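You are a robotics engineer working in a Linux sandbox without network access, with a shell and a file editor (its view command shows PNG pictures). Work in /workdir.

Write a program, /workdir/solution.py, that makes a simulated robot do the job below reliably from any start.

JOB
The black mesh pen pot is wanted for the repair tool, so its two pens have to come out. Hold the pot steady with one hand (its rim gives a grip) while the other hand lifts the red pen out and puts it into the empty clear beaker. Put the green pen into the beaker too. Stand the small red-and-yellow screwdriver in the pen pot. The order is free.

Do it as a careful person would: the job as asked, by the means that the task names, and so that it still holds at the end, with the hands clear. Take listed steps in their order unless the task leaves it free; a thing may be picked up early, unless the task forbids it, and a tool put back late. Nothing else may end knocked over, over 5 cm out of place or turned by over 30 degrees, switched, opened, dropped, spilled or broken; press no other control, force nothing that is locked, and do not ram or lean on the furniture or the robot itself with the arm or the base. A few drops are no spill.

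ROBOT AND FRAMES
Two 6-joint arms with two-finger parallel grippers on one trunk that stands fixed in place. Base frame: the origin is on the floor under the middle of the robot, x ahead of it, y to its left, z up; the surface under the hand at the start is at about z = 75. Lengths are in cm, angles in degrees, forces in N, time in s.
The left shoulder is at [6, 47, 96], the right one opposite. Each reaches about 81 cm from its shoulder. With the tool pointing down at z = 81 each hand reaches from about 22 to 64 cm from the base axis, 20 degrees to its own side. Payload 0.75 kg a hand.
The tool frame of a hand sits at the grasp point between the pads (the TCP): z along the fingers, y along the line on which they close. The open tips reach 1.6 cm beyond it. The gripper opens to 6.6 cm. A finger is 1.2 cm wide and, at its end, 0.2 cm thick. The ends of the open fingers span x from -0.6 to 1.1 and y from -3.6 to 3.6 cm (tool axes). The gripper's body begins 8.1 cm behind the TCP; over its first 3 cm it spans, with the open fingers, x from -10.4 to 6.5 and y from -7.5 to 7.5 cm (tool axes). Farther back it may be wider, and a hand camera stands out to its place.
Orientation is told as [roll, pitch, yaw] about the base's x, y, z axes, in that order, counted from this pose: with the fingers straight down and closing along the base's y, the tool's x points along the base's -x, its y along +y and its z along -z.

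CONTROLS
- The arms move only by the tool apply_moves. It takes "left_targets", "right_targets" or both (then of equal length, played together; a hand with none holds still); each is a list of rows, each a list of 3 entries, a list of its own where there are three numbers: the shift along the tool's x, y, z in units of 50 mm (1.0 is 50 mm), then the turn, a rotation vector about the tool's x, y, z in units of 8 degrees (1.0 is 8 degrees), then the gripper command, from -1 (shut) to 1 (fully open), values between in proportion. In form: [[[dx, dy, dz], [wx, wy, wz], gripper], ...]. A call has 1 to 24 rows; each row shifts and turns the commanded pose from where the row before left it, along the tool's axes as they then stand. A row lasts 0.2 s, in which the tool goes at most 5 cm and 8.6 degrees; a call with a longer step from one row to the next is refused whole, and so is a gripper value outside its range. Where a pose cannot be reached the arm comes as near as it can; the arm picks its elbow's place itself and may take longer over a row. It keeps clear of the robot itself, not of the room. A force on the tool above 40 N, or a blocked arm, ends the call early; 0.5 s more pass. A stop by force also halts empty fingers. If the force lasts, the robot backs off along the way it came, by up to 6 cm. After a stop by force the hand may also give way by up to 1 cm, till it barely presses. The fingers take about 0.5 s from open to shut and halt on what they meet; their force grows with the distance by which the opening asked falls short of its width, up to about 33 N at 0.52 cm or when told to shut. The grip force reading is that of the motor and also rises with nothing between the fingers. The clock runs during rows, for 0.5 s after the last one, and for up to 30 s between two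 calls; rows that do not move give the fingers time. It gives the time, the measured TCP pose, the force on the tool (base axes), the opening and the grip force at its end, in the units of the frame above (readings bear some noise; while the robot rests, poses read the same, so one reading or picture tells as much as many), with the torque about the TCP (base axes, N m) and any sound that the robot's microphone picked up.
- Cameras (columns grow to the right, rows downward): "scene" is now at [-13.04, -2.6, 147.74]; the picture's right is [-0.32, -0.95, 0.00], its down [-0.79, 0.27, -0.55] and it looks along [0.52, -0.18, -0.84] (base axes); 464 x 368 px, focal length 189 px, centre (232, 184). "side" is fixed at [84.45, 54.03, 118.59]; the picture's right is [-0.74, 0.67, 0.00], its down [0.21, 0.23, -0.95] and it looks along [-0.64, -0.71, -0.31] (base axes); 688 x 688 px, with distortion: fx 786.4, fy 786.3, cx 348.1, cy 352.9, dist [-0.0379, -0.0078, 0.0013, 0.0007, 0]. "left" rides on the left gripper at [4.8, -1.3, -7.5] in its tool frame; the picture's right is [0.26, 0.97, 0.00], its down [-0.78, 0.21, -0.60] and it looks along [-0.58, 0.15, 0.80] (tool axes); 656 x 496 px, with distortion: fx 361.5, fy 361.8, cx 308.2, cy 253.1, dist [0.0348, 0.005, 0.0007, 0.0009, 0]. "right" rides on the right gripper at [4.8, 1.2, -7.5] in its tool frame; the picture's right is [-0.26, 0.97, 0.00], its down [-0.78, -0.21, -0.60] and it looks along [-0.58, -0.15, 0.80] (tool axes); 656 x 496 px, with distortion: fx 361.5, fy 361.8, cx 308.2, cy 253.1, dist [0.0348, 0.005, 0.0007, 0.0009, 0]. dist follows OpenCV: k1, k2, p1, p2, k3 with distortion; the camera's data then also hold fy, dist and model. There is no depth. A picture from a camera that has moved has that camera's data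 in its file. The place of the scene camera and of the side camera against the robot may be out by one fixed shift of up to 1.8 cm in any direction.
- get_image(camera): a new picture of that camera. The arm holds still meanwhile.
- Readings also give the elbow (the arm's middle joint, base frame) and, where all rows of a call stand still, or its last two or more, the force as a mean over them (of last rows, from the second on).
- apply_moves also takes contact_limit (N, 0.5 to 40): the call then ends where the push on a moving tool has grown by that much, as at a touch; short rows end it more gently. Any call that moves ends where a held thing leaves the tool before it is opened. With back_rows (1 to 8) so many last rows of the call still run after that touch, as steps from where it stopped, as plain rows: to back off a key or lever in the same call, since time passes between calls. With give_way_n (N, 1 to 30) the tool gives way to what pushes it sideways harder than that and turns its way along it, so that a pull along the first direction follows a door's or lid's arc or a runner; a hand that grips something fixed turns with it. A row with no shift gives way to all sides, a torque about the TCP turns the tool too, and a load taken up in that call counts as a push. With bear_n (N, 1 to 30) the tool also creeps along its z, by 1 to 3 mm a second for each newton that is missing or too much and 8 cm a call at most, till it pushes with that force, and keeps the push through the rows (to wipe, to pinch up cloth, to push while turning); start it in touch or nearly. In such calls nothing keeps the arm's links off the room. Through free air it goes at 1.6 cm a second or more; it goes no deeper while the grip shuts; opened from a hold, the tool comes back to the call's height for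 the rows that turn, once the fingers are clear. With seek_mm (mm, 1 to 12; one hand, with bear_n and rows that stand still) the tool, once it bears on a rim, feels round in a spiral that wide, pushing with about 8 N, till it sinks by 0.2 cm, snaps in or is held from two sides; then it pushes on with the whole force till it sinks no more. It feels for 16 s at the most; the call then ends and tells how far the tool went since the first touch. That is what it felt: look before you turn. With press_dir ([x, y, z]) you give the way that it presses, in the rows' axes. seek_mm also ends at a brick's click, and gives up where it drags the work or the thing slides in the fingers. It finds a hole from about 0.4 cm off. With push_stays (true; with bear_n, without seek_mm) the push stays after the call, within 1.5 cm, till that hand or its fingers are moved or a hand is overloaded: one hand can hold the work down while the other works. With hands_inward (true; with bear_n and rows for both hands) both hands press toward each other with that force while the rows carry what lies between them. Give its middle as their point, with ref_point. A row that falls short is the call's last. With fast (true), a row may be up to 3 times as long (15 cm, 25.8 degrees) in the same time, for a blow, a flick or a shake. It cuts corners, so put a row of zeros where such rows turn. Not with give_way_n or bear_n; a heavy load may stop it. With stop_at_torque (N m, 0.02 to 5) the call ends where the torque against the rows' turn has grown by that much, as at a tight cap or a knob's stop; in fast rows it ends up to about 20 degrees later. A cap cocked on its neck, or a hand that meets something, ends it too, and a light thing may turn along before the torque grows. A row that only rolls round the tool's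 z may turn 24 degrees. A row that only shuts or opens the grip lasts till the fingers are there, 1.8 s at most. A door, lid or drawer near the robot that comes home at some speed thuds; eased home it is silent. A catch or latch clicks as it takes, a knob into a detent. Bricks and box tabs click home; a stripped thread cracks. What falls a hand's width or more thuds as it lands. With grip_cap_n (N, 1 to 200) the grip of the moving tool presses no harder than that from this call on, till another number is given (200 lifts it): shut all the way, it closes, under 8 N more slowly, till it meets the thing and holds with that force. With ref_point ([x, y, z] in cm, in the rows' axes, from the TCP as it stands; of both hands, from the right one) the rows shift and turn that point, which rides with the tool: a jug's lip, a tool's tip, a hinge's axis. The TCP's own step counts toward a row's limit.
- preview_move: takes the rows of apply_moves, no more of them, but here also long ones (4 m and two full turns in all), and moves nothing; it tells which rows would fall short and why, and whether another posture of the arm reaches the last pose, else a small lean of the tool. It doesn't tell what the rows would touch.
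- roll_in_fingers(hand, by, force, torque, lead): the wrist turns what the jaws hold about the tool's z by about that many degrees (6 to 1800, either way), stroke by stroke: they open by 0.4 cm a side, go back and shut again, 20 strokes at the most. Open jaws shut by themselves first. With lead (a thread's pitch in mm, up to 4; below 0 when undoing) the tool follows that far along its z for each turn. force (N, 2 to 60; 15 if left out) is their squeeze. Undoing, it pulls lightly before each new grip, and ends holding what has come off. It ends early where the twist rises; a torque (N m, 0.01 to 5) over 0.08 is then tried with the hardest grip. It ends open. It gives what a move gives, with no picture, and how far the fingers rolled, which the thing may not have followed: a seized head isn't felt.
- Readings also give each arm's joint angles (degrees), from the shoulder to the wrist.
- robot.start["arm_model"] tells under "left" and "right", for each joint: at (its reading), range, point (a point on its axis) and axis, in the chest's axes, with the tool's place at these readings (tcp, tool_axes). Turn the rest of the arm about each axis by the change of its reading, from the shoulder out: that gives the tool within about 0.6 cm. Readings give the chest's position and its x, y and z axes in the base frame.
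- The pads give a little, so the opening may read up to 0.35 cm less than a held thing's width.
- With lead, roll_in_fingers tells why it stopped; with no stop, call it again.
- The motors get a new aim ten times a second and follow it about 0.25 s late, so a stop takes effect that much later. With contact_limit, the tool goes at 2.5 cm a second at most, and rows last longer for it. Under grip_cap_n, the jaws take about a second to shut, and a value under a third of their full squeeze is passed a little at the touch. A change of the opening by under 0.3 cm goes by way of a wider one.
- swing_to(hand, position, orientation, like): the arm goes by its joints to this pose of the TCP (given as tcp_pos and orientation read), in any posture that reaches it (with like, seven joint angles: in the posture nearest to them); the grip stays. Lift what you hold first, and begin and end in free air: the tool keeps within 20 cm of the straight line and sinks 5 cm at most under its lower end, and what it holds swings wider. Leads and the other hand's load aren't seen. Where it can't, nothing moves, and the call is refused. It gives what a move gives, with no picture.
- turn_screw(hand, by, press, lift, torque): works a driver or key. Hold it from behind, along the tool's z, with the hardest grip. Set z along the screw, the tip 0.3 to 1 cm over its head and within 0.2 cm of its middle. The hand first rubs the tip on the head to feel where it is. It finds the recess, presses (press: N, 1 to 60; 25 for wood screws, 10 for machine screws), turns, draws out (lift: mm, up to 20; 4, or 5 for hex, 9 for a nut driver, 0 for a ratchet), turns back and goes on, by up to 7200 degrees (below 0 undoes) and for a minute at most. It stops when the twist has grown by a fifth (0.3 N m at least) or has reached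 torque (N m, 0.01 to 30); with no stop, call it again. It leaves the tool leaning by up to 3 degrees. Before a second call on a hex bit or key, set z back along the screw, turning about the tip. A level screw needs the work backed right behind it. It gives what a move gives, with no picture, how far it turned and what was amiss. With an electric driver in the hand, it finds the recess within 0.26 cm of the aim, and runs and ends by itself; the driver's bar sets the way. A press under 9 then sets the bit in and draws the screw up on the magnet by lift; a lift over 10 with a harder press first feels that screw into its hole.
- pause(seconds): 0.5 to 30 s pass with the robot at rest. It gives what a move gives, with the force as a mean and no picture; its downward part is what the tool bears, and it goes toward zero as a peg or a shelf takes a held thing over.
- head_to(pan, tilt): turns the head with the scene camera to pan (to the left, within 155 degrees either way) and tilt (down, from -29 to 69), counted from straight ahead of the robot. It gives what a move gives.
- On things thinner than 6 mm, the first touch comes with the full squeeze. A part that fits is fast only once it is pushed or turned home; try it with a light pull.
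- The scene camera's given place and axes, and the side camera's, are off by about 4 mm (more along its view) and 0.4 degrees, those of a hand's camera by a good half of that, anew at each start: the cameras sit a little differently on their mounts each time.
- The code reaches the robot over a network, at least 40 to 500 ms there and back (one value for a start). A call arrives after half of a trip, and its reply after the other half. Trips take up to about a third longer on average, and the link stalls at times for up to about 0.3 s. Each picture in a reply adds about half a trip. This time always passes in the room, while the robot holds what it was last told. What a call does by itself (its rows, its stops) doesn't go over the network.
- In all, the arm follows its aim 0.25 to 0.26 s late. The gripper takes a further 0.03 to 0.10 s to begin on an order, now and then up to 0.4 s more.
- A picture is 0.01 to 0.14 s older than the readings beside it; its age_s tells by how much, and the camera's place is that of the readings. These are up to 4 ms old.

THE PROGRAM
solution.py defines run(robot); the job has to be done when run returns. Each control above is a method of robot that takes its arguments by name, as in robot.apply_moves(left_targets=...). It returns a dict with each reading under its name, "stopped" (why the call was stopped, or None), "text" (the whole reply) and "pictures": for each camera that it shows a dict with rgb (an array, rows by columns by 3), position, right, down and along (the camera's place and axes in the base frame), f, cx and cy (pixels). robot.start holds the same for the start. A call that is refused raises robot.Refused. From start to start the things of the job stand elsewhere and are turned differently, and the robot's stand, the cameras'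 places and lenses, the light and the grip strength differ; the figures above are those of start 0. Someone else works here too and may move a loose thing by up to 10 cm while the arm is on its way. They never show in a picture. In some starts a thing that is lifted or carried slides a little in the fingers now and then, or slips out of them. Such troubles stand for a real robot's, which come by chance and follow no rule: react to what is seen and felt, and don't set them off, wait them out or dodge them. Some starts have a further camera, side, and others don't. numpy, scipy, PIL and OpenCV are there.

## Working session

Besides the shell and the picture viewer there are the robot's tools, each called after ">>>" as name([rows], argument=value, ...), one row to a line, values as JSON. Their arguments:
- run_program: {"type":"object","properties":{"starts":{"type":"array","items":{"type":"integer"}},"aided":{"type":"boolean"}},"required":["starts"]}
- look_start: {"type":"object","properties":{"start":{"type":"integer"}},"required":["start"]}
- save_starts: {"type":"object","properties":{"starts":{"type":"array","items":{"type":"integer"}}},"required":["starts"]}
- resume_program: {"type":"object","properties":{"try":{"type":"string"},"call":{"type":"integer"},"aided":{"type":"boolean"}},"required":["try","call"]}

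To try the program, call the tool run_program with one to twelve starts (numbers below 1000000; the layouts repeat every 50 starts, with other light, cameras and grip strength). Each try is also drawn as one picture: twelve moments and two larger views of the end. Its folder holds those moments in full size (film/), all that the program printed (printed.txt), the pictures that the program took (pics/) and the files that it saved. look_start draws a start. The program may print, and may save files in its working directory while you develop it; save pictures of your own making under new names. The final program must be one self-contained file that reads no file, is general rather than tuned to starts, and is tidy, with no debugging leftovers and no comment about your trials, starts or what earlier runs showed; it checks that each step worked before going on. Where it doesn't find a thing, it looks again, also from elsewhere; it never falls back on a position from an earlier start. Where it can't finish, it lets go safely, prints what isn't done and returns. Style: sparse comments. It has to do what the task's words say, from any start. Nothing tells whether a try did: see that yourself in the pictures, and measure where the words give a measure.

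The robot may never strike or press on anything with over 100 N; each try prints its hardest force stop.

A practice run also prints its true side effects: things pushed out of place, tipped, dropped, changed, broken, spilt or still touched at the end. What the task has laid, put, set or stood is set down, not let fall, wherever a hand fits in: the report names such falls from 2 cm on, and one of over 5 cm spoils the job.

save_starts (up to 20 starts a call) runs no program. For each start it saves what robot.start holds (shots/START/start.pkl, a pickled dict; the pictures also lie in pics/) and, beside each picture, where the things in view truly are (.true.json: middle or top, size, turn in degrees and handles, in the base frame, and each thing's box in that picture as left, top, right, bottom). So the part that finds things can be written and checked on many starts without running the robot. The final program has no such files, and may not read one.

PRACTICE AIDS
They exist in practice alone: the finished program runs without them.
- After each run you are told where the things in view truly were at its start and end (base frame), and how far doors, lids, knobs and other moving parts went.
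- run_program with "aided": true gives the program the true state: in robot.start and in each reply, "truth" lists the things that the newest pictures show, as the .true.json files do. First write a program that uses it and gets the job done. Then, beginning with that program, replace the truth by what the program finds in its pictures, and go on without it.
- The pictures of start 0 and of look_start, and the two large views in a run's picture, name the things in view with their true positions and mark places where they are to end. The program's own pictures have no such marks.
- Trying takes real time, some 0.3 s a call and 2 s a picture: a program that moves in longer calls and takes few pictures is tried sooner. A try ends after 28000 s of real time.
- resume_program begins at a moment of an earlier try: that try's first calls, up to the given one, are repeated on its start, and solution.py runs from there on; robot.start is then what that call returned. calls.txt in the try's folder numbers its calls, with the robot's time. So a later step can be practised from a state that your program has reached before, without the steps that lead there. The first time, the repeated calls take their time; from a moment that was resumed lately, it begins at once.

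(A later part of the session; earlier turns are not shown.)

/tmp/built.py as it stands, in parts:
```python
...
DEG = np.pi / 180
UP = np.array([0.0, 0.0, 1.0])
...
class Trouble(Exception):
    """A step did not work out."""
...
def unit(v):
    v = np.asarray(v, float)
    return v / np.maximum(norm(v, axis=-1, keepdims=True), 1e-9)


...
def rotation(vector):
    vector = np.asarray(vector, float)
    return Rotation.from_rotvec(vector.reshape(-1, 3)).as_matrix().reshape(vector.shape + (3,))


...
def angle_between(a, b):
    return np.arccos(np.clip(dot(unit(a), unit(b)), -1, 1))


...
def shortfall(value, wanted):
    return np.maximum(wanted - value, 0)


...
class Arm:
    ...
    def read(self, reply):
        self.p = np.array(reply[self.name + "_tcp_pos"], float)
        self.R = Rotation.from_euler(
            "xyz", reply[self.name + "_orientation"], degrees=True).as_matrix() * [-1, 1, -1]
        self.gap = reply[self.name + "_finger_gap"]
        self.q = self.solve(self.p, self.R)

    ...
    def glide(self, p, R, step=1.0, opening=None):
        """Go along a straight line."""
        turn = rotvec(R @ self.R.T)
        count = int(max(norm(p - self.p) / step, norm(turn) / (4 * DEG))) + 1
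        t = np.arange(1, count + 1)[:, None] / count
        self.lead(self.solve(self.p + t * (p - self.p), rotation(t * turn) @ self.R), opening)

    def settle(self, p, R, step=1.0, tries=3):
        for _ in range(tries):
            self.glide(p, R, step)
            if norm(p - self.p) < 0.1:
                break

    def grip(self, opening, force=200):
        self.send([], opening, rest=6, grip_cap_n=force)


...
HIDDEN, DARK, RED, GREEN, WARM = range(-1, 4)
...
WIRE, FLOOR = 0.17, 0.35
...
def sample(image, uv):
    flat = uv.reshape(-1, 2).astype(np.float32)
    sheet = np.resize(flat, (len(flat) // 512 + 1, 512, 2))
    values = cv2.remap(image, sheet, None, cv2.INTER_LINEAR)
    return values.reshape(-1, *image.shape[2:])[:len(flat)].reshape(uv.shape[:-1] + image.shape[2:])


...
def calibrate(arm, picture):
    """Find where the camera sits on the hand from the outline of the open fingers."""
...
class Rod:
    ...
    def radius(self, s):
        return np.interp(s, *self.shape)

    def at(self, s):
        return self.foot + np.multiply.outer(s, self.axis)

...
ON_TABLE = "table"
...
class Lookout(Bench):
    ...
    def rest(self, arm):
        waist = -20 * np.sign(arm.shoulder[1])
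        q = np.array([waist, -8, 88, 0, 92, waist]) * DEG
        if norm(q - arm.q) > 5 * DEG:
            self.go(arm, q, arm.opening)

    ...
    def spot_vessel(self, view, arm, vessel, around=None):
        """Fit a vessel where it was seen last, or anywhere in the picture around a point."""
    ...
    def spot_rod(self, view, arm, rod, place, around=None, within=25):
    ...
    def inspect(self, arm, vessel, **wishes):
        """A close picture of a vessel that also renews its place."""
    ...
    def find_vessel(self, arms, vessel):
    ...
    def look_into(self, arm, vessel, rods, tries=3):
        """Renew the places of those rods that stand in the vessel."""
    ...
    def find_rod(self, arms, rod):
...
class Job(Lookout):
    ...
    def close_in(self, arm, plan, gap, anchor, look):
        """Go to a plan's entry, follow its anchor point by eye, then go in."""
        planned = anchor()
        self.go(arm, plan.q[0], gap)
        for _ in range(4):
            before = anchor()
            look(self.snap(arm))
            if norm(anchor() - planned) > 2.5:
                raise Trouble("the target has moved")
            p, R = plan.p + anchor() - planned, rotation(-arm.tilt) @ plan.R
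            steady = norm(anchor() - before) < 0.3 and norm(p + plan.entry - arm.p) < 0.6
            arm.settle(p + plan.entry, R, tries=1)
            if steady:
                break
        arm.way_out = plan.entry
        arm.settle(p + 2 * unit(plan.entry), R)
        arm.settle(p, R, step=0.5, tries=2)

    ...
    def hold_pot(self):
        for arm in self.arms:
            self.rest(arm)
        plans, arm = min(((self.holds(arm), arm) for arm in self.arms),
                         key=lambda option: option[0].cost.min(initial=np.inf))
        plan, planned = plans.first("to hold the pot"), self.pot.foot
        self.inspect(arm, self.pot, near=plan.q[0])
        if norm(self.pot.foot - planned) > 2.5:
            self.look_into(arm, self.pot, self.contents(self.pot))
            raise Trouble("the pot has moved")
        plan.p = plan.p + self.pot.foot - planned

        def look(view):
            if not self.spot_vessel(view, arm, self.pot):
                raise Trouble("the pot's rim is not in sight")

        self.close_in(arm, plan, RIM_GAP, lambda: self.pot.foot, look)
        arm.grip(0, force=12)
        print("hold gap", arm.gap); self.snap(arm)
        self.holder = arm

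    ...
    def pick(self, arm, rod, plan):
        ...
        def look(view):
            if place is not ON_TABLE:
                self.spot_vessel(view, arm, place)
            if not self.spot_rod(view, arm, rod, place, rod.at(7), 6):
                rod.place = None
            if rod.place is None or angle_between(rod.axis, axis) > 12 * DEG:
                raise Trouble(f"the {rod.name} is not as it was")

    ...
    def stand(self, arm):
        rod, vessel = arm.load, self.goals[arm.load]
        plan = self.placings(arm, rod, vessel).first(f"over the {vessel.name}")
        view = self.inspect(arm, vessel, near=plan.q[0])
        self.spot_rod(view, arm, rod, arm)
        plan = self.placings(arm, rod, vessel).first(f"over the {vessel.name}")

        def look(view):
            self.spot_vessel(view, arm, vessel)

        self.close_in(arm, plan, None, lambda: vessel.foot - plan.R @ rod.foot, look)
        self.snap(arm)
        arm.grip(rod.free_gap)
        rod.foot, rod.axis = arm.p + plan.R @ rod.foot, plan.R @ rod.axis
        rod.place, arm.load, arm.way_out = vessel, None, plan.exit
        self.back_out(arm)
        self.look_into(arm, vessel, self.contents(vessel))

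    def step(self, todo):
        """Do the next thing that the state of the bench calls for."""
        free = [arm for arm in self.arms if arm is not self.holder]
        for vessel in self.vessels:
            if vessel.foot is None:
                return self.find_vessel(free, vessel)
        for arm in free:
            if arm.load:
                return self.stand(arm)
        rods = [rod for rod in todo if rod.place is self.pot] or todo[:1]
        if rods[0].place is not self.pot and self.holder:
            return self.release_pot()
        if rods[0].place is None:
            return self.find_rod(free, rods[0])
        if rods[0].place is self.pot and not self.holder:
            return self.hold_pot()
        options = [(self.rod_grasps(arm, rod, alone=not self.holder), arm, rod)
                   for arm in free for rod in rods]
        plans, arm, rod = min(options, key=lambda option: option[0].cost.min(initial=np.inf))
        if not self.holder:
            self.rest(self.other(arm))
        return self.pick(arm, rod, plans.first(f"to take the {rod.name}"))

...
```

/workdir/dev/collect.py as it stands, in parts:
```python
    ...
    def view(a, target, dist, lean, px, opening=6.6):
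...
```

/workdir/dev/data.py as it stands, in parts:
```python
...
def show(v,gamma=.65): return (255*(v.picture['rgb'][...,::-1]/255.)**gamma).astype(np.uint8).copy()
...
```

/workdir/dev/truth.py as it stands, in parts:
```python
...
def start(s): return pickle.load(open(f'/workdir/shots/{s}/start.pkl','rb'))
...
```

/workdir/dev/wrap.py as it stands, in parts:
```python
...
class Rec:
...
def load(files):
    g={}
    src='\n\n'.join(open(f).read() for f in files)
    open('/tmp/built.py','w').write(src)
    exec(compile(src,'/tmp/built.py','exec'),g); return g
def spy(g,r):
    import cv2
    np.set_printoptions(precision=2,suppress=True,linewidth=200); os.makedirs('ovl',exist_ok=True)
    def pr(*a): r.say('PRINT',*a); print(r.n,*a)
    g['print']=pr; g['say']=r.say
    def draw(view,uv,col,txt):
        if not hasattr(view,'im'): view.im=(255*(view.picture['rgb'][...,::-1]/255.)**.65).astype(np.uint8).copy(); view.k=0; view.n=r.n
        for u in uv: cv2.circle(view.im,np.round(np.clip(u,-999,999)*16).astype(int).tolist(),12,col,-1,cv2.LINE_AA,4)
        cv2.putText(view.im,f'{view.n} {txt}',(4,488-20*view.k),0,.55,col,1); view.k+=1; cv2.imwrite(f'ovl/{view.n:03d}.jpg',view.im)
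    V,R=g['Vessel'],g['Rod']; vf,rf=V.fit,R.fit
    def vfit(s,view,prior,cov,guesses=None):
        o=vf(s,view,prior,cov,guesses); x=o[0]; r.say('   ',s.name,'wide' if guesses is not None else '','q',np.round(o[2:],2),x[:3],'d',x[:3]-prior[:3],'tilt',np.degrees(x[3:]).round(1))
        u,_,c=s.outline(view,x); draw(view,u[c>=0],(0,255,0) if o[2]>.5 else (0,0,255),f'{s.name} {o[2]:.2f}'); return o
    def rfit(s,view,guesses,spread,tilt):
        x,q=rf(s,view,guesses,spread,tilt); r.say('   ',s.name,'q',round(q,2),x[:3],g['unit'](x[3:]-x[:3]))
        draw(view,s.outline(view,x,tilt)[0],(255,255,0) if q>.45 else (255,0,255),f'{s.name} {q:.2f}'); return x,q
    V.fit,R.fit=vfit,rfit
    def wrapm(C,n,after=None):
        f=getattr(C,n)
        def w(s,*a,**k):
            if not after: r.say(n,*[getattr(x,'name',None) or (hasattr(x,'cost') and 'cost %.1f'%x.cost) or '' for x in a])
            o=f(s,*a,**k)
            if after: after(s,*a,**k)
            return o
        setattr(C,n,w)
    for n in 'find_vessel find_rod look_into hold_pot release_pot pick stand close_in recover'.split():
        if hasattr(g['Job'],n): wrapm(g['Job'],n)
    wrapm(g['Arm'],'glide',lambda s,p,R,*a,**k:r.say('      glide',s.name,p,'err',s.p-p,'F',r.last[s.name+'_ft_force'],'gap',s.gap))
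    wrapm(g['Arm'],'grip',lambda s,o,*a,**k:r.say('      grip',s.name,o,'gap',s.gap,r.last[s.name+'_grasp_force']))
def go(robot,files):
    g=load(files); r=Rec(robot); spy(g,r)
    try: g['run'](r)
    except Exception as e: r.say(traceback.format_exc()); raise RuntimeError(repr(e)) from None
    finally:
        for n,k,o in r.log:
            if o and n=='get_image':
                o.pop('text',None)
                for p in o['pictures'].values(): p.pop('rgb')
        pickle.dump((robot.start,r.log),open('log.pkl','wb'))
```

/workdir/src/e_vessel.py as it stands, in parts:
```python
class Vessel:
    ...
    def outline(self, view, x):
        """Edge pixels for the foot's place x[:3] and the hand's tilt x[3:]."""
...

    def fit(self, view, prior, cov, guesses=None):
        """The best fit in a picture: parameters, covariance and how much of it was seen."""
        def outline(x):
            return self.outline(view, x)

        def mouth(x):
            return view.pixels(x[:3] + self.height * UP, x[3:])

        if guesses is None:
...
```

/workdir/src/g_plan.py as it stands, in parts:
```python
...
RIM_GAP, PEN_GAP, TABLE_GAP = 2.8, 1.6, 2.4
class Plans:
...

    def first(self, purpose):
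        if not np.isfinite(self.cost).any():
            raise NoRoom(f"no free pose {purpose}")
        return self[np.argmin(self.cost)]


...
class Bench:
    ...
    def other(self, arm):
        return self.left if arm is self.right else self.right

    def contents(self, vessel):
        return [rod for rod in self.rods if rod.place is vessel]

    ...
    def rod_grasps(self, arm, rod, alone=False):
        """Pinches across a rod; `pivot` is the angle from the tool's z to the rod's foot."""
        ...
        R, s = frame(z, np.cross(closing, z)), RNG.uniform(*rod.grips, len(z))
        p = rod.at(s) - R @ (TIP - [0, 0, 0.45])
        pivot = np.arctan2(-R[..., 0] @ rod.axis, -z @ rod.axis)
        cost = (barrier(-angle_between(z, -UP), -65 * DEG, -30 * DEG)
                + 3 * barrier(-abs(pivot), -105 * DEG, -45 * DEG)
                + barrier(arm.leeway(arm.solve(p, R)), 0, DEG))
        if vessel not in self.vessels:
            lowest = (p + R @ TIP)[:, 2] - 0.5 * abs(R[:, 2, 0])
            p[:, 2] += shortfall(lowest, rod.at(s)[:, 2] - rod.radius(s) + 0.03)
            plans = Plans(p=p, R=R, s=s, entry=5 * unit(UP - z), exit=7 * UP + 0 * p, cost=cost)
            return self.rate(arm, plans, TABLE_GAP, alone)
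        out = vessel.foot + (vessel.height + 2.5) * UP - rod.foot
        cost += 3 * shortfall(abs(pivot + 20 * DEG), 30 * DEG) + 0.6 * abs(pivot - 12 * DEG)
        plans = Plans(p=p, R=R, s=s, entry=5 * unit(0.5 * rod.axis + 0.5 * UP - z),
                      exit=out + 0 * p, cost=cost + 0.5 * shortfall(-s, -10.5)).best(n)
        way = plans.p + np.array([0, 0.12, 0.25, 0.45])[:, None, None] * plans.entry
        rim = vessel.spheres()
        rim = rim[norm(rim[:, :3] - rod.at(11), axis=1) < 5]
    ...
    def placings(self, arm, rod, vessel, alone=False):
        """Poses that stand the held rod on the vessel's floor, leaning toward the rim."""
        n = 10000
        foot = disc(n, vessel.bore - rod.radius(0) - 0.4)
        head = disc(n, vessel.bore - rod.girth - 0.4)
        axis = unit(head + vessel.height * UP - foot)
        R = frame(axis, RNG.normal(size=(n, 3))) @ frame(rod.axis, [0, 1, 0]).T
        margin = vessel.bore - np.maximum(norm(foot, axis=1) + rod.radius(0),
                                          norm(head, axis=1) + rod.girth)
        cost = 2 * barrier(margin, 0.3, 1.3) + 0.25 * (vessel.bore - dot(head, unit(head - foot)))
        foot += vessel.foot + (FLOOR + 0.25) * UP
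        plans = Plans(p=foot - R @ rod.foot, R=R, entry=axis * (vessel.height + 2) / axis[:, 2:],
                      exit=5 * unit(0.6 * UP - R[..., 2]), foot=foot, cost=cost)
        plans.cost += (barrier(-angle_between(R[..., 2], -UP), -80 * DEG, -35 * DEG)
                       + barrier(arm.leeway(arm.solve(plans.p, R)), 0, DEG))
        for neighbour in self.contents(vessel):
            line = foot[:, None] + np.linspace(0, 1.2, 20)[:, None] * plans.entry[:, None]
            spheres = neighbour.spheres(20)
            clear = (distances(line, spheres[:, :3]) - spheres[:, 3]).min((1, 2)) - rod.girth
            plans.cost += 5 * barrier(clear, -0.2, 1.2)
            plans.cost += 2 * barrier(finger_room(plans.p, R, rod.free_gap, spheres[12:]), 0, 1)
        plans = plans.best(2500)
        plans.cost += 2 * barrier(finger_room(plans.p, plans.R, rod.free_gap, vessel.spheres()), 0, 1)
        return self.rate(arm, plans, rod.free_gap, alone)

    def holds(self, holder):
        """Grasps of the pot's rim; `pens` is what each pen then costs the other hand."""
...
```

View /tmp/m.png

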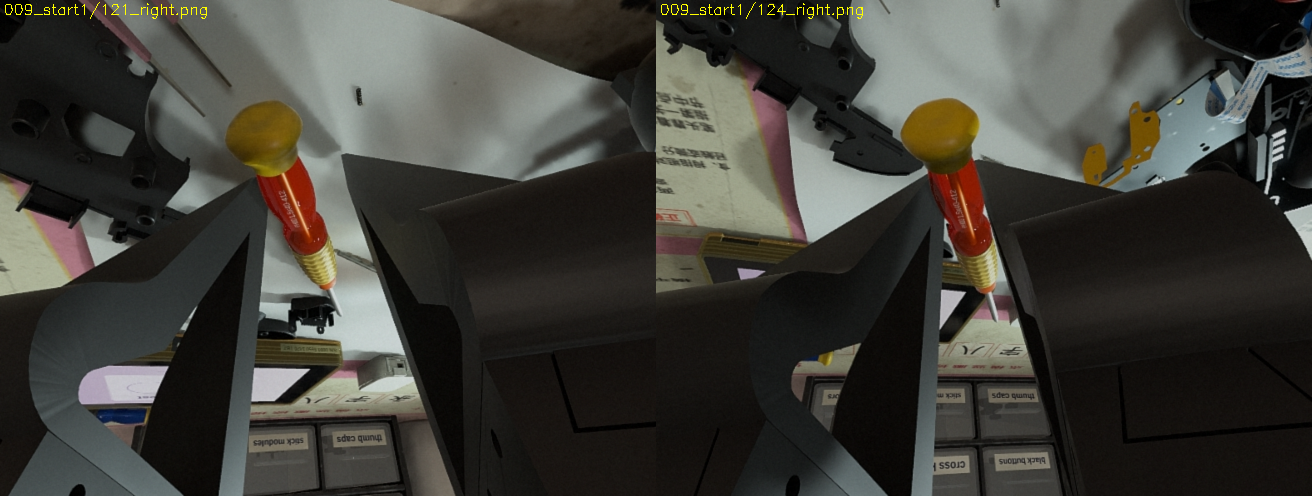

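```bash
cd /workdir; cat > src/i_job.py <<'EOF'
# ---------------------------------------------------------------- the job

EMPTY_GAP = 0.13
PATIENCE = 10


class Job(Lookout):
    def __init__(self, robot):
        super().__init__(robot)
        self.arms = [self.left, self.right]
        self.goals = dict(zip(self.rods, (self.beaker, self.beaker, self.pot)))
        self.setbacks = dict.fromkeys(self.rods, 0)
        self.holder = self.taken = None
        self.hold_is_new = False

    def close_in(self, arm, plan, gap, anchor, look, tolerance=0.7):
        """Go to a plan's entry, follow its anchor point by eye, then go in."""
        planned = anchor()
        self.go(arm, plan.q[0], gap)
        for _ in range(4):
            before = anchor()
            look(self.snap(arm))
            if norm(anchor() - planned) > 2.5:
                raise Trouble("the target has moved")
            p, R = plan.p + anchor() - planned, rotation(-arm.tilt) @ plan.R
            steady = norm(anchor() - before) < 0.3 and norm(p + plan.entry - arm.p) < 0.6
            arm.glide(p + plan.entry, R)
            if steady:
                break
        arm.way_out = p + plan.entry
        arm.settle(p + 2 * unit(plan.entry), R)
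        arm.settle(p, R, step=0.5, tries=1 if arm.load else 2)
        if norm(p - arm.p) > tolerance:
            raise Trouble(f"something is in the way of the {arm.name} hand")

    def back_out(self, arm):
        way, arm.way_out = arm.way_out, None
        if way is not None:
            arm.glide(way, arm.R)

    def hold_pot(self):
        for arm in self.arms:
            self.rest(arm)
        plans, arm = min(((self.holds(arm), arm) for arm in self.arms),
                         key=lambda option: option[0].least())
        plan, planned = plans.first("to hold the pot"), self.pot.foot
        self.inspect(arm, self.pot, near=plan.q[0])
        if norm(self.pot.foot - planned) > 2.5:
            self.look_into(arm, self.pot, self.contents(self.pot))
            raise Trouble("the pot has moved")
        plan.p = plan.p + self.pot.foot - planned

        def look(view):
            if not self.spot_vessel(view, arm, self.pot):
                raise Trouble("the pot's rim is not in sight")

        self.close_in(arm, plan, RIM_GAP, lambda: self.pot.foot, look)
        self.holder, self.hold_is_new = arm, True
        arm.grip(0, force=12)
        if not EMPTY_GAP < arm.gap < 1.2:
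            self.release_pot()
            raise Trouble("the fingers missed the pot's rim")

    def release_pot(self):
        if self.holder:
            arm, self.holder = self.holder, None
            arm.grip(RIM_GAP)
            self.back_out(arm)

    def check_load(self, arm):
        rod = arm.load
        if arm.gap < EMPTY_GAP:
            rod.foot, rod.place, arm.load = arm.p + arm.R @ rod.at(6), None, None
            raise Trouble(f"the {rod.name} is not in the fingers")

    def pick(self, arm, rod, plan):
        place, axis = rod.place, rod.axis

        def look(view):
            if place is not ON_TABLE:
                self.spot_vessel(view, arm, place)
            if not self.spot_rod(view, arm, rod, place, rod.at(7), 6):
                rod.place = None
            if rod.place is None or angle_between(rod.axis, axis) > 12 * DEG:
                raise Trouble(f"the {rod.name} is not as it was")

        gap = TABLE_GAP if place is ON_TABLE else PEN_GAP
        self.close_in(arm, plan, gap, lambda: rod.at(plan.s), look)
        arm.grip(0)
        if not EMPTY_GAP < arm.gap < 2 * rod.girth + 0.3:
            arm.grip(gap)
            rod.place = None
            raise Trouble(f"the fingers missed the {rod.name}")
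        rod.foot, rod.axis = plan.R.T @ (rod.foot - arm.p), plan.R.T @ rod.axis
        rod.place, arm.load, arm.way_out = arm, rod, arm.p + plan.exit
        self.taken, self.hold_is_new = plan, False
        self.back_out(arm)

    def stand(self, arm):
        rod, vessel = arm.load, self.goals[arm.load]
        self.check_load(arm)
        self.spot_rod(self.snap(arm), arm, rod, arm)
        plan = self.placings(arm, rod, vessel).first(f"over the {vessel.name}")
        self.spot_rod(self.inspect(arm, vessel, near=plan.q[0]), arm, rod, arm)
        plan, axis = self.placings(arm, rod, vessel).first(f"over the {vessel.name}"), rod.axis

        def look(view):
            self.check_load(arm)
            self.spot_rod(view, arm, rod, arm)
            if angle_between(rod.axis, axis) > 8 * DEG:
                raise Trouble(f"the {rod.name} has turned in the fingers")
            if not self.spot_vessel(view, arm, vessel) and vessel.shown(view, arm.tilt) > 45:
                raise Trouble(f"the {vessel.name} is not under the hand")

        self.close_in(arm, plan, None, lambda: vessel.foot - plan.R @ rod.foot, look, 1.5)
        arm.grip(rod.free_gap)
        rod.foot, rod.axis = arm.p + plan.R @ rod.foot, plan.R @ rod.axis
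        rod.place, arm.load, arm.way_out = vessel, None, arm.p + plan.exit
        self.back_out(arm)
        self.look_into(arm, vessel, self.contents(vessel))

    def take(self, arms, rods):
        place = rods[0].place
        if place is not ON_TABLE:
            self.look_into(arms[0], place, self.contents(place))
        options = [(self.rod_grasps(arm, rod, alone=not self.holder), arm, rod)
                   for arm in arms for rod in rods if rod.place is place]
        if not options:
            raise Trouble(f"the {rods[0].name} is not where it was")
        plans, arm, rod = min(options, key=lambda option: option[0].least())
        if not self.holder:
            self.rest(self.other(arm))
        elif plans.least() > 6 and not self.hold_is_new:
            return self.release_pot()
        return self.pick(arm, rod, plans.first(f"to take the {rod.name}"))

    def step(self, todo):
        """Do the next thing that the state of the bench calls for."""
        free = [arm for arm in self.arms if arm is not self.holder]
        for arm in free:
            self.back_out(arm)
        for vessel in self.vessels:
            if vessel.foot is None:
                return self.find_vessel(free, vessel)
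        for arm in free:
            if arm.load:
                return self.stand(arm)
        rods = [rod for rod in todo if rod.place is self.pot] or todo[:1]
        if rods[0].place is not self.pot and self.holder:
            return self.release_pot()
        if rods[0].place is None:
            return self.find_rod(free, rods[0])
        if rods[0].place is self.pot and not self.holder:
            return self.hold_pot()
        return self.take(free, rods)

    def undone(self):
        return [rod for rod in self.rods if rod.place is not self.goals[rod]]

    def attempt(self, action, *args):
        """Run an action; returns what went wrong, if anything."""
        try:
            action(*args)
        except (Trouble, self.robot.Refused) as trouble:
            print(f"Setback: {trouble}.")
            return trouble
        return None

    def put_back(self, arm):
        """Return a rod that cannot be placed to where it was taken from."""
        if arm.load:
            self.go(arm, self.taken.q[2])
            self.attempt(arm.glide, self.taken.p + 0.5 * UP, self.taken.R)
            arm.grip(arm.load.free_gap)
            arm.load, arm.way_out = None, arm.p + self.taken.entry

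    def run(self):
        for arm in self.arms:
            calibrate(arm, self.robot.start["pictures"][arm.name])
        while todo := [rod for rod in self.undone() if self.setbacks[rod] < PATIENCE]:
            trouble = self.attempt(self.step, todo)
            self.setbacks[todo[0]] += 1 if trouble else 0.1
            if isinstance(trouble, NoRoom):
                self.attempt(self.release_pot)
        self.attempt(self.release_pot)
        for action in (self.put_back, self.back_out, self.rest):
            for arm in self.arms:
                self.attempt(action, arm)
        for rod in self.undone():
            print(f"Not done: the {rod.name} is not in the {self.goals[rod].name}.")
        if not self.undone():
            print("Done: both pens are in the beaker and the screwdriver stands in the pen pot.")


def run(robot):
    Job(robot).run()
EOF
python - <<'EOF'
import re
p='/workdir/src/g_plan.py'; s=open(p).read()
s=s.replace('''    def first(self, purpose):
        if not np.isfinite(self.cost).any():
''','''    def least(self):
        return self.cost.min(initial=np.inf)

    def first(self, purpose):
        if self.least() == np.inf:
''')
s=s.replace("rod.at(s)[:, 2] - rod.radius(s) + 0.03)","rod.at(s)[:, 2] - rod.radius(s) + 0.03)")
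s=s.replace('''            p[:, 2] += shortfall(lowest, rod.at(s)[:, 2] - rod.radius(s) + 0.03)
''','''            p -= z * ((lowest - rod.at(s)[:, 2] + rod.radius(s) + 0.15) / z[:, 2])[:, None]
''')
s=s.replace("(FLOOR + 0.25) * UP","(FLOOR + 0.5) * UP")
open(p,'w').write(s)
p='/workdir/src/e_vessel.py'; s=open(p).read()
s=s.replace('''    def fit(self, view, prior''','''    def shown(self, view, tilt):
        """How many points of the outline a picture ought to show."""
        uv, _, channel = self.outline(view, np.r_[self.foot, tilt])
        return sample(view.free, uv) @ (channel == DARK)

    def fit(self, view, prior''')
open(p,'w').write(s)
p='/workdir/dev/wrap.py'; s=open(p).read()
s=s.replace("'find_vessel find_rod look_into hold_pot release_pot pick stand close_in recover'","'find_vessel find_rod look_into hold_pot release_pot pick stand close_in take put_back'")
s=s.replace('''    V,R=g['Vessel']''','''    sn=g['Job'].snap
    def snap(s,arm):
        v=sn(s,arm); draw(v,[],(255,255,255),arm.name); return v
    g['Job'].snap=snap
    V,R=g['Vessel']''')
open(p,'w').write(s)
EOF
python --version
```

```text
Python 3.13.15
```

>>> run_program(starts=[1,0,2,3], aided=true)

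```text
start 1: the program ran to its end; ended at 386 s after 202 calls; force stops 1, the hardest at 46 N; side effects: home button tipped; picture: runs/010_start1/film.png
truly, at the start (base frame, cm): pen pot middle [29.0, 2.4, 79.9], turned 70.0 degrees; pen middle [30.1, 2.8, 81.4], turned 71.0 degrees; beaker top [33.0, 25.7, 75.4], turned 29.0 degrees; pen middle [28.3, 3.4, 81.4], turned 67.0 degrees; red screwdriver middle [53.1, -12.2, 75.7], turned -151.0 degrees; pen pot top [29.0, 2.4, 75.4], turned 70.0 degrees; lab beaker middle [32.8, 25.6, 79.7], turned 29.0 degrees; thumb stick middle [42.6, -2.0, 78.2], turned to -0.0 degrees (shut 0.0, open 20.0); ribbon cable middle [45.4, -4.3, 77.7], turned to 0.1 degrees (shut 0.0, open 50.0); worn battery pack middle [41.8, -4.4, 75.3], turned -34.0 degrees; ribbon loop middle [47.1, -5.3, 78.1], turned to -0.0 degrees (shut 0.0, open 50.0); flex contact pad middle [49.6, -7.7, 78.3], turned to 1.5 degrees (shut 0.0, open 50.0); thumb stick middle [48.7, 1.1, 78.3], turned to -0.0 degrees (shut 0.0, open 20.0); pair of tweezers middle [43.2, -19.9, 75.5], turned -134.0 degrees; opened gamepad middle [46.6, -1.7, 76.6], turned -90.0 degrees; tweezer leg middle [42.8, -21.1, 75.5], turned to -0.0 degrees (shut 0.0, open 4.0)
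truly, at the end (base frame, cm): pen pot middle [27.9, 1.8, 79.9], turned 71.0 degrees; pen middle [34.0, 25.2, 81.5], turned 18.0 degrees; beaker top [33.0, 25.7, 75.4], turned 29.0 degrees; pen middle [33.8, 26.4, 81.5], turned 13.0 degrees; red screwdriver middle [27.6, 1.2, 79.9], turned 91.0 degrees; pen pot top [27.9, 1.8, 75.4], turned 71.0 degrees; lab beaker middle [32.8, 25.6, 79.7], turned 29.0 degrees; iron's power key middle [42.8, 41.6, 77.2], slid to -0.0 (shut 0.0, open 0.2); cordless soldering iron middle [42.8, 41.7, 76.2], turned -90.0 degrees; soldering tray middle [46.5, 41.0, 75.7], turned -90.0 degrees; green circuit board middle [49.2, 36.0, 75.6], turned -90.0 degrees; tweezer leg middle [42.8, -21.1, 75.5], turned to -0.0 degrees (shut 0.0, open 4.0); pair of tweezers middle [43.2, -19.9, 75.5], turned -133.0 degrees; inner frame middle [49.3, -19.4, 75.7], turned -123.0 degrees; test key middle [58.7, -47.4, 76.8], slid to -0.0 (shut 0.0, open 0.2); red circuit board middle [41.5, -57.0, 75.3], turned -90.0 degrees
truly, parts that move: thumb stick turns from 0 (shut) to 20 (open) degrees: -0 at the start, -0 to -0 on the way, -0 at the end; ribbon cable turns from 0 (shut) to 50 (open) degrees: 0.1 at the start, 0.1 to 0.1 on the way, 0.1 at the end; ribbon loop turns from 0 (shut) to 50 (open) degrees: -0 at the start, -0 to -0 on the way, -0 at the end; flex contact pad turns from 0 (shut) to 50 (open) degrees: 1.5 at the start, 1.5 to 1.7 on the way, 1.7 at the end; thumb stick turns from 0 (shut) to 20 (open) degrees: -0 at the start, -0 to -0 on the way, -0 at the end; tweezer leg turns from 0 (shut) to 4 (open) degrees: -0 at the start, -0 to -0 on the way, -0 at the end; iron's power key slides from 0 (shut) to 2 (open) mm: -0 at the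 start, -0 to -0 on the way, -0 at the end; flex tail turns from 0 (shut) to 50 (open) degrees: -0 at the start, -0 to -0 on the way, -0 at the end
30 Setback: the green pen is not as it was.
  [call 53 apply_moves stopped in row 7 (left hand): the force on the tool passed its limit at 46 N (the readings are from after the stop); the commanded pose is now the measured one [] ]
53 Setback: the left arm stopped: stopped in row 7 (left hand): the force on the tool passed its limit at 46 N (the readings are from after the stop); the commanded pose is now the measured one.
79 Setback: the red pen is not where it was.
113 Setback: the fingers missed the green pen.
202 Done: both pens are in the beaker and the screwdriver stands in the pen pot.

start 0: the program ran to its end; ended at 439 s after 207 calls; force stops 0; side effects: none; picture: runs/010_start0/film.png
truly, at the start (base frame, cm): pen pot middle [23.3, -1.8, 79.9], turned 169.0 degrees; pen middle [22.7, -0.8, 81.4], turned 169.0 degrees; beaker top [33.5, 9.8, 75.4], turned 55.0 degrees; pen middle [22.4, -2.6, 81.4], turned 166.0 degrees; red screwdriver middle [53.1, -12.2, 75.7], turned -151.0 degrees; pen pot top [23.3, -1.8, 75.4], turned 169.0 degrees; lab beaker middle [33.4, 9.7, 79.7], turned 55.0 degrees; thumb stick middle [42.6, -2.0, 78.2], turned to -0.0 degrees (shut 0.0, open 20.0); ribbon cable middle [45.4, -4.3, 77.7], turned to 0.1 degrees (shut 0.0, open 50.0); ribbon loop middle [47.1, -5.3, 78.1], turned to -0.0 degrees (shut 0.0, open 50.0); thumb stick middle [48.7, 1.1, 78.3], turned to -0.0 degrees (shut 0.0, open 20.0); worn battery pack middle [41.8, -4.4, 75.3], turned -34.0 degrees; pair of tweezers middle [43.2, -19.9, 75.5], turned -134.0 degrees; opened gamepad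 middle [46.6, -1.6, 76.6], turned -90.0 degrees; flex contact pad middle [49.6, -7.6, 78.3], turned to 1.5 degrees (shut 0.0, open 50.0); tweezer leg middle [42.8, -21.1, 75.5], turned to -0.0 degrees (shut 0.0, open 4.0)
truly, at the end (base frame, cm): pen pot middle [23.2, -1.5, 79.9], turned 152.0 degrees; pen middle [32.6, 9.5, 81.6], turned 158.0 degrees; beaker top [33.5, 9.8, 75.4], turned 55.0 degrees; pen middle [32.3, 10.8, 81.7], turned 88.0 degrees; red screwdriver middle [24.0, -1.6, 79.9], turned 133.0 degrees; pen pot top [23.2, -1.5, 75.4], turned 152.0 degrees; cordless soldering iron middle [42.8, 41.7, 76.2], turned -90.0 degrees; soldering tray middle [46.5, 41.0, 75.7], turned -90.0 degrees; green circuit board middle [49.2, 36.0, 75.6], turned -90.0 degrees; tweezer leg middle [42.8, -21.1, 75.5], turned to -0.0 degrees (shut 0.0, open 4.0); pair of tweezers middle [43.1, -19.8, 75.5], turned -132.0 degrees; inner frame middle [49.1, -19.2, 75.7], turned -121.0 degrees; test key middle [58.7, -47.4, 76.8], slid to -0.0 (shut 0.0, open 0.2); red circuit board middle [41.5, -57.0, 75.3], turned -90.0 degrees; lab beaker middle [33.4, 9.7, 79.7], turned 55.0 degrees; blue circuit board middle [58.5, 39.0, 75.3], turned -90.0 degrees
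truly, parts that move: thumb stick turns from 0 (shut) to 20 (open) degrees: -0 at the start, -0 to -0 on the way, -0 at the end; ribbon cable turns from 0 (shut) to 50 (open) degrees: 0.1 at the start, 0.1 to 0.1 on the way, 0.1 at the end; ribbon loop turns from 0 (shut) to 50 (open) degrees: -0 at the start, -0 to -0 on the way, -0 at the end; thumb stick turns from 0 (shut) to 20 (open) degrees: -0 at the start, -0 to -0 on the way, -0 at the end; flex contact pad turns from 0 (shut) to 50 (open) degrees: 1.5 at the start, 1.5 to 1.8 on the way, 1.7 at the end; tweezer leg turns from 0 (shut) to 4 (open) degrees: -0 at the start, -0 to -0 on the way, -0 at the end; swivel cap turns from 0 (shut) to 360 (open) degrees: -0 at the start, -0.2 to 0.6 on the way, 0.6 at the end; flex tail turns from 0 (shut) to 50 (open) degrees: -0 at the start, -0 to -0 on the way, -0 at the end
33 Setback: the green pen is not as it was.
35 Setback: no free pose to take the red pen.
47 Setback: the pot's rim is not in sight.
68 Setback: the red pen is not as it was.
132 Setback: the red pen is not as it was.
207 Done: both pens are in the beaker and the screwdriver stands in the pen pot.

start 2: the program ran to its end; ended at 725 s after 355 calls; force stops 0; side effects: tiny spring tipped; tiny spring was pushed out of place; hinge pin was pushed out of place; picture: runs/010_start2/film.png
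truly, at the start (base frame, cm): pen pot middle [26.9, -8.3, 79.9], turned 139.0 degrees; pen middle [26.9, -7.2, 81.4], turned 139.0 degrees; beaker top [31.4, 7.1, 75.4], turned -81.0 degrees; pen middle [25.7, -8.6, 81.4], turned 136.0 degrees; red screwdriver middle [58.1, -17.2, 75.7], turned -151.0 degrees; pen pot top [26.9, -8.3, 75.4], turned 139.0 degrees; lab beaker middle [31.4, 7.3, 79.7], turned -81.0 degrees; thumb stick middle [47.6, -7.0, 78.2], turned to -0.0 degrees (shut 0.0, open 20.0); thumb stick middle [53.7, -3.9, 78.3], turned to -0.0 degrees (shut 0.0, open 20.0); ribbon cable middle [50.4, -9.3, 77.7], turned to 0.1 degrees (shut 0.0, open 50.0); opened gamepad middle [51.6, -6.6, 76.6], turned -90.0 degrees; worn battery pack middle [46.8, -9.4, 75.3], turned -34.0 degrees; ribbon loop middle [52.1, -10.3, 78.1], turned to -0.0 degrees (shut 0.0, open 50.0); flex tail middle [57.3, -7.4, 78.4], turned to -0.0 degrees (shut 0.0, open 50.0); flex contact pad middle [54.6, -12.6, 78.3], turned to 1.5 degrees (shut 0.0, open 50.0); key board middle [55.6, -9.1, 77.2], turned -90.0 degrees
truly, at the end (base frame, cm): pen pot middle [26.5, -8.3, 79.9], turned 133.0 degrees; pen middle [26.9, -7.1, 81.4], turned 132.0 degrees; beaker top [31.4, 7.1, 75.4], turned -81.0 degrees; pen middle [26.2, -7.8, 81.3], turned 132.0 degrees; red screwdriver middle [25.8, -9.6, 80.0], turned 127.0 degrees; pen pot top [26.5, -8.3, 75.4], turned 133.0 degrees; iron's power key middle [47.8, 36.6, 77.2], slid to -0.0 (shut 0.0, open 0.2); cordless soldering iron middle [47.8, 36.7, 76.2], turned -90.0 degrees; pair of tweezers middle [48.1, -24.8, 75.5], turned -132.0 degrees; tweezer leg middle [47.8, -26.1, 75.5], turned to -0.0 degrees (shut 0.0, open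 4.0); soldering tray middle [51.5, 36.0, 75.7], turned -90.0 degrees; green circuit board middle [54.2, 31.0, 75.6], turned -90.0 degrees; inner frame middle [54.5, -23.9, 75.7], turned -123.0 degrees; swivel cap middle [24.0, -7.1, 85.1], turned to -0.7 degrees (shut 0.0, open 360.0); kitchen scale tare button middle [47.4, 56.5, 76.9], slid to -0.0 (shut 0.0, open 0.2); lab beaker middle [31.4, 7.3, 79.7], turned -81.0 degrees
truly, parts that move: thumb stick turns from 0 (shut) to 20 (open) degrees: -0 at the start, -0 to -0 on the way, -0 at the end; thumb stick turns from 0 (shut) to 20 (open) degrees: -0 at the start, -0 to -0 on the way, -0 at the end; ribbon cable turns from 0 (shut) to 50 (open) degrees: 0.1 at the start, 0.1 to 0.1 on the way, 0.1 at the end; ribbon loop turns from 0 (shut) to 50 (open) degrees: -0 at the start, -0 to -0 on the way, -0 at the end; flex tail turns from 0 (shut) to 50 (open) degrees: -0 at the start, -0 to -0 on the way, -0 at the end; flex contact pad turns from 0 (shut) to 50 (open) degrees: 1.5 at the start, 1.5 to 1.7 on the way, 1.7 at the end; tweezer leg turns from 0 (shut) to 4 (open) degrees: -0 at the start, -0 to -0 on the way, -0 at the end; swivel cap turns from 0 (shut) to 360 (open) degrees: -0 at the start, -2.9 to -0 on the way, -0.7 at the end
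33 Setback: the red pen is not as it was.
44 Setback: the green pen is not as it was.
67 Setback: the green pen is not as it was.
75 Setback: the green pen is not as it was.
81 Setback: the red pen is not as it was.
88 Setback: the red pen is not where it was.
116 Setback: the green pen is not as it was.
122 Setback: the red pen is not as it was.
130 Setback: the red pen is not as it was.
134 Setback: the green pen is not as it was.
163 Setback: the green pen is not as it was.
187 Setback: the green pen is not as it was.
194 Setback: the green pen is not as it was.
219 Setback: the green pen is not where it was.
247 Setback: the green pen is not as it was.
276 Setback: the green pen is not as it was.
301 Setback: the green pen is not where it was.
355 Not done: the red pen is not in the beaker.
355 Not done: the green pen is not in the beaker.

start 3: the program ran to its end; ended at 776 s after 339 calls; force stops 0; side effects: home button tipped; tiny spring tipped; picture: runs/010_start3/film.png
truly, at the start (base frame, cm): pen pot middle [25.4, -11.0, 79.9], turned 116.0 degrees; pen middle [25.8, -10.0, 81.4], turned 117.0 degrees; beaker top [34.0, 25.3, 75.4], turned 177.0 degrees; pen middle [24.2, -10.8, 81.4], turned 113.0 degrees; red screwdriver middle [53.1, -12.2, 75.7], turned -151.0 degrees; pen pot top [25.4, -11.0, 75.4], turned 116.0 degrees; thumb stick middle [42.6, -2.0, 78.2], turned to -0.0 degrees (shut 0.0, open 20.0); lab beaker middle [34.2, 25.3, 79.7], turned 177.0 degrees; ribbon cable middle [45.4, -4.3, 77.7], turned to 0.1 degrees (shut 0.0, open 50.0); thumb stick middle [48.7, 1.1, 78.3], turned to -0.0 degrees (shut 0.0, open 20.0); worn battery pack middle [41.8, -4.4, 75.3], turned -34.0 degrees; opened gamepad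 middle [46.6, -1.7, 76.6], turned -90.0 degrees; ribbon loop middle [47.1, -5.3, 78.1], turned to -0.0 degrees (shut 0.0, open 50.0); pair of tweezers middle [43.2, -19.9, 75.5], turned -134.0 degrees; tweezer leg middle [42.8, -21.1, 75.5], turned to -0.0 degrees (shut 0.0, open 4.0); flex tail middle [52.3, -2.4, 78.4], turned to -0.0 degrees (shut 0.0, open 50.0)
truly, at the end (base frame, cm): pen pot middle [25.4, -11.1, 79.9], turned 111.0 degrees; pen middle [35.4, 27.0, 82.2], turned 72.0 degrees; beaker top [34.0, 25.3, 75.4], turned 177.0 degrees; pen middle [34.1, 26.9, 81.9], turned 75.0 degrees; red screwdriver middle [52.2, -12.7, 75.7], turned -148.0 degrees; pen pot top [25.4, -11.1, 75.4], turned 111.0 degrees; lab beaker middle [34.2, 25.3, 79.7], turned 177.0 degrees; iron's power key middle [42.8, 41.6, 77.2], slid to -0.0 (shut 0.0, open 0.2); cordless soldering iron middle [42.8, 41.7, 76.2], turned -90.0 degrees; soldering tray middle [46.5, 41.0, 75.7], turned -90.0 degrees; green circuit board middle [49.2, 36.0, 75.6], turned -90.0 degrees; tweezer leg middle [42.6, -21.6, 75.5], turned to -0.0 degrees (shut 0.0, open 4.0); pair of tweezers middle [42.9, -20.3, 75.5], turned -131.0 degrees; inner frame middle [50.4, -18.9, 75.7], turned -116.0 degrees; small button middle [56.6, -26.1, 75.5], turned 20.0 degrees; red circuit board middle [41.5, -57.0, 75.3], turned -90.0 degrees
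truly, parts that move: thumb stick turns from 0 (shut) to 20 (open) degrees: -0 at the start, -0 to -0 on the way, -0 at the end; ribbon cable turns from 0 (shut) to 50 (open) degrees: 0.1 at the start, 0.1 to 0.1 on the way, 0.1 at the end; thumb stick turns from 0 (shut) to 20 (open) degrees: -0 at the start, -0 to -0 on the way, -0 at the end; ribbon loop turns from 0 (shut) to 50 (open) degrees: -0 at the start, -0 to -0 on the way, -0 at the end; tweezer leg turns from 0 (shut) to 4 (open) degrees: -0 at the start, -0 to -0 on the way, -0 at the end; flex tail turns from 0 (shut) to 50 (open) degrees: -0 at the start, -0 to -0 on the way, -0 at the end; flex contact pad turns from 0 (shut) to 50 (open) degrees: 1.5 at the start, 1.5 to 1.8 on the way, 1.7 at the end; iron's power key slides from 0 (shut) to 2 (open) mm: -0 at the start, -0 to -0 on the way, -0 at the end
50 Setback: the red pen is not as it was.
72 Setback: the red pen is not as it was.
76 Setback: the green pen is not as it was.
80 Setback: the green pen is not as it was.
88 Setback: the green pen is not as it was.
111 Setback: no free way for the left arm.
139 Setback: the green pen is not as it was.
212 Setback: something is in the way of the right hand.
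221 Setback: something is in the way of the right hand.
232 Setback: something is in the way of the right hand.
241 Setback: something is in the way of the right hand.
  [call 252 apply_moves stopped in row 9 (right hand): the held thing left the tool; the commanded pose is now the measured one ['stopped in row 9 (right hand): the held thing left the tool; the commanded pose is now the measured one'] ]
252 Setback: the right arm stopped: stopped in row 9 (right hand): the held thing left the tool; the commanded pose is now the measured one.
252 Setback: the screwdriver is not in the fingers.
269 Setback: the screwdriver is not where it was.
286 Setback: the screwdriver is not as it was.
328 Setback: something is in the way of the right hand.
337 Setback: something is in the way of the right hand.
339 Not done: the screwdriver is not in the pen pot.
```

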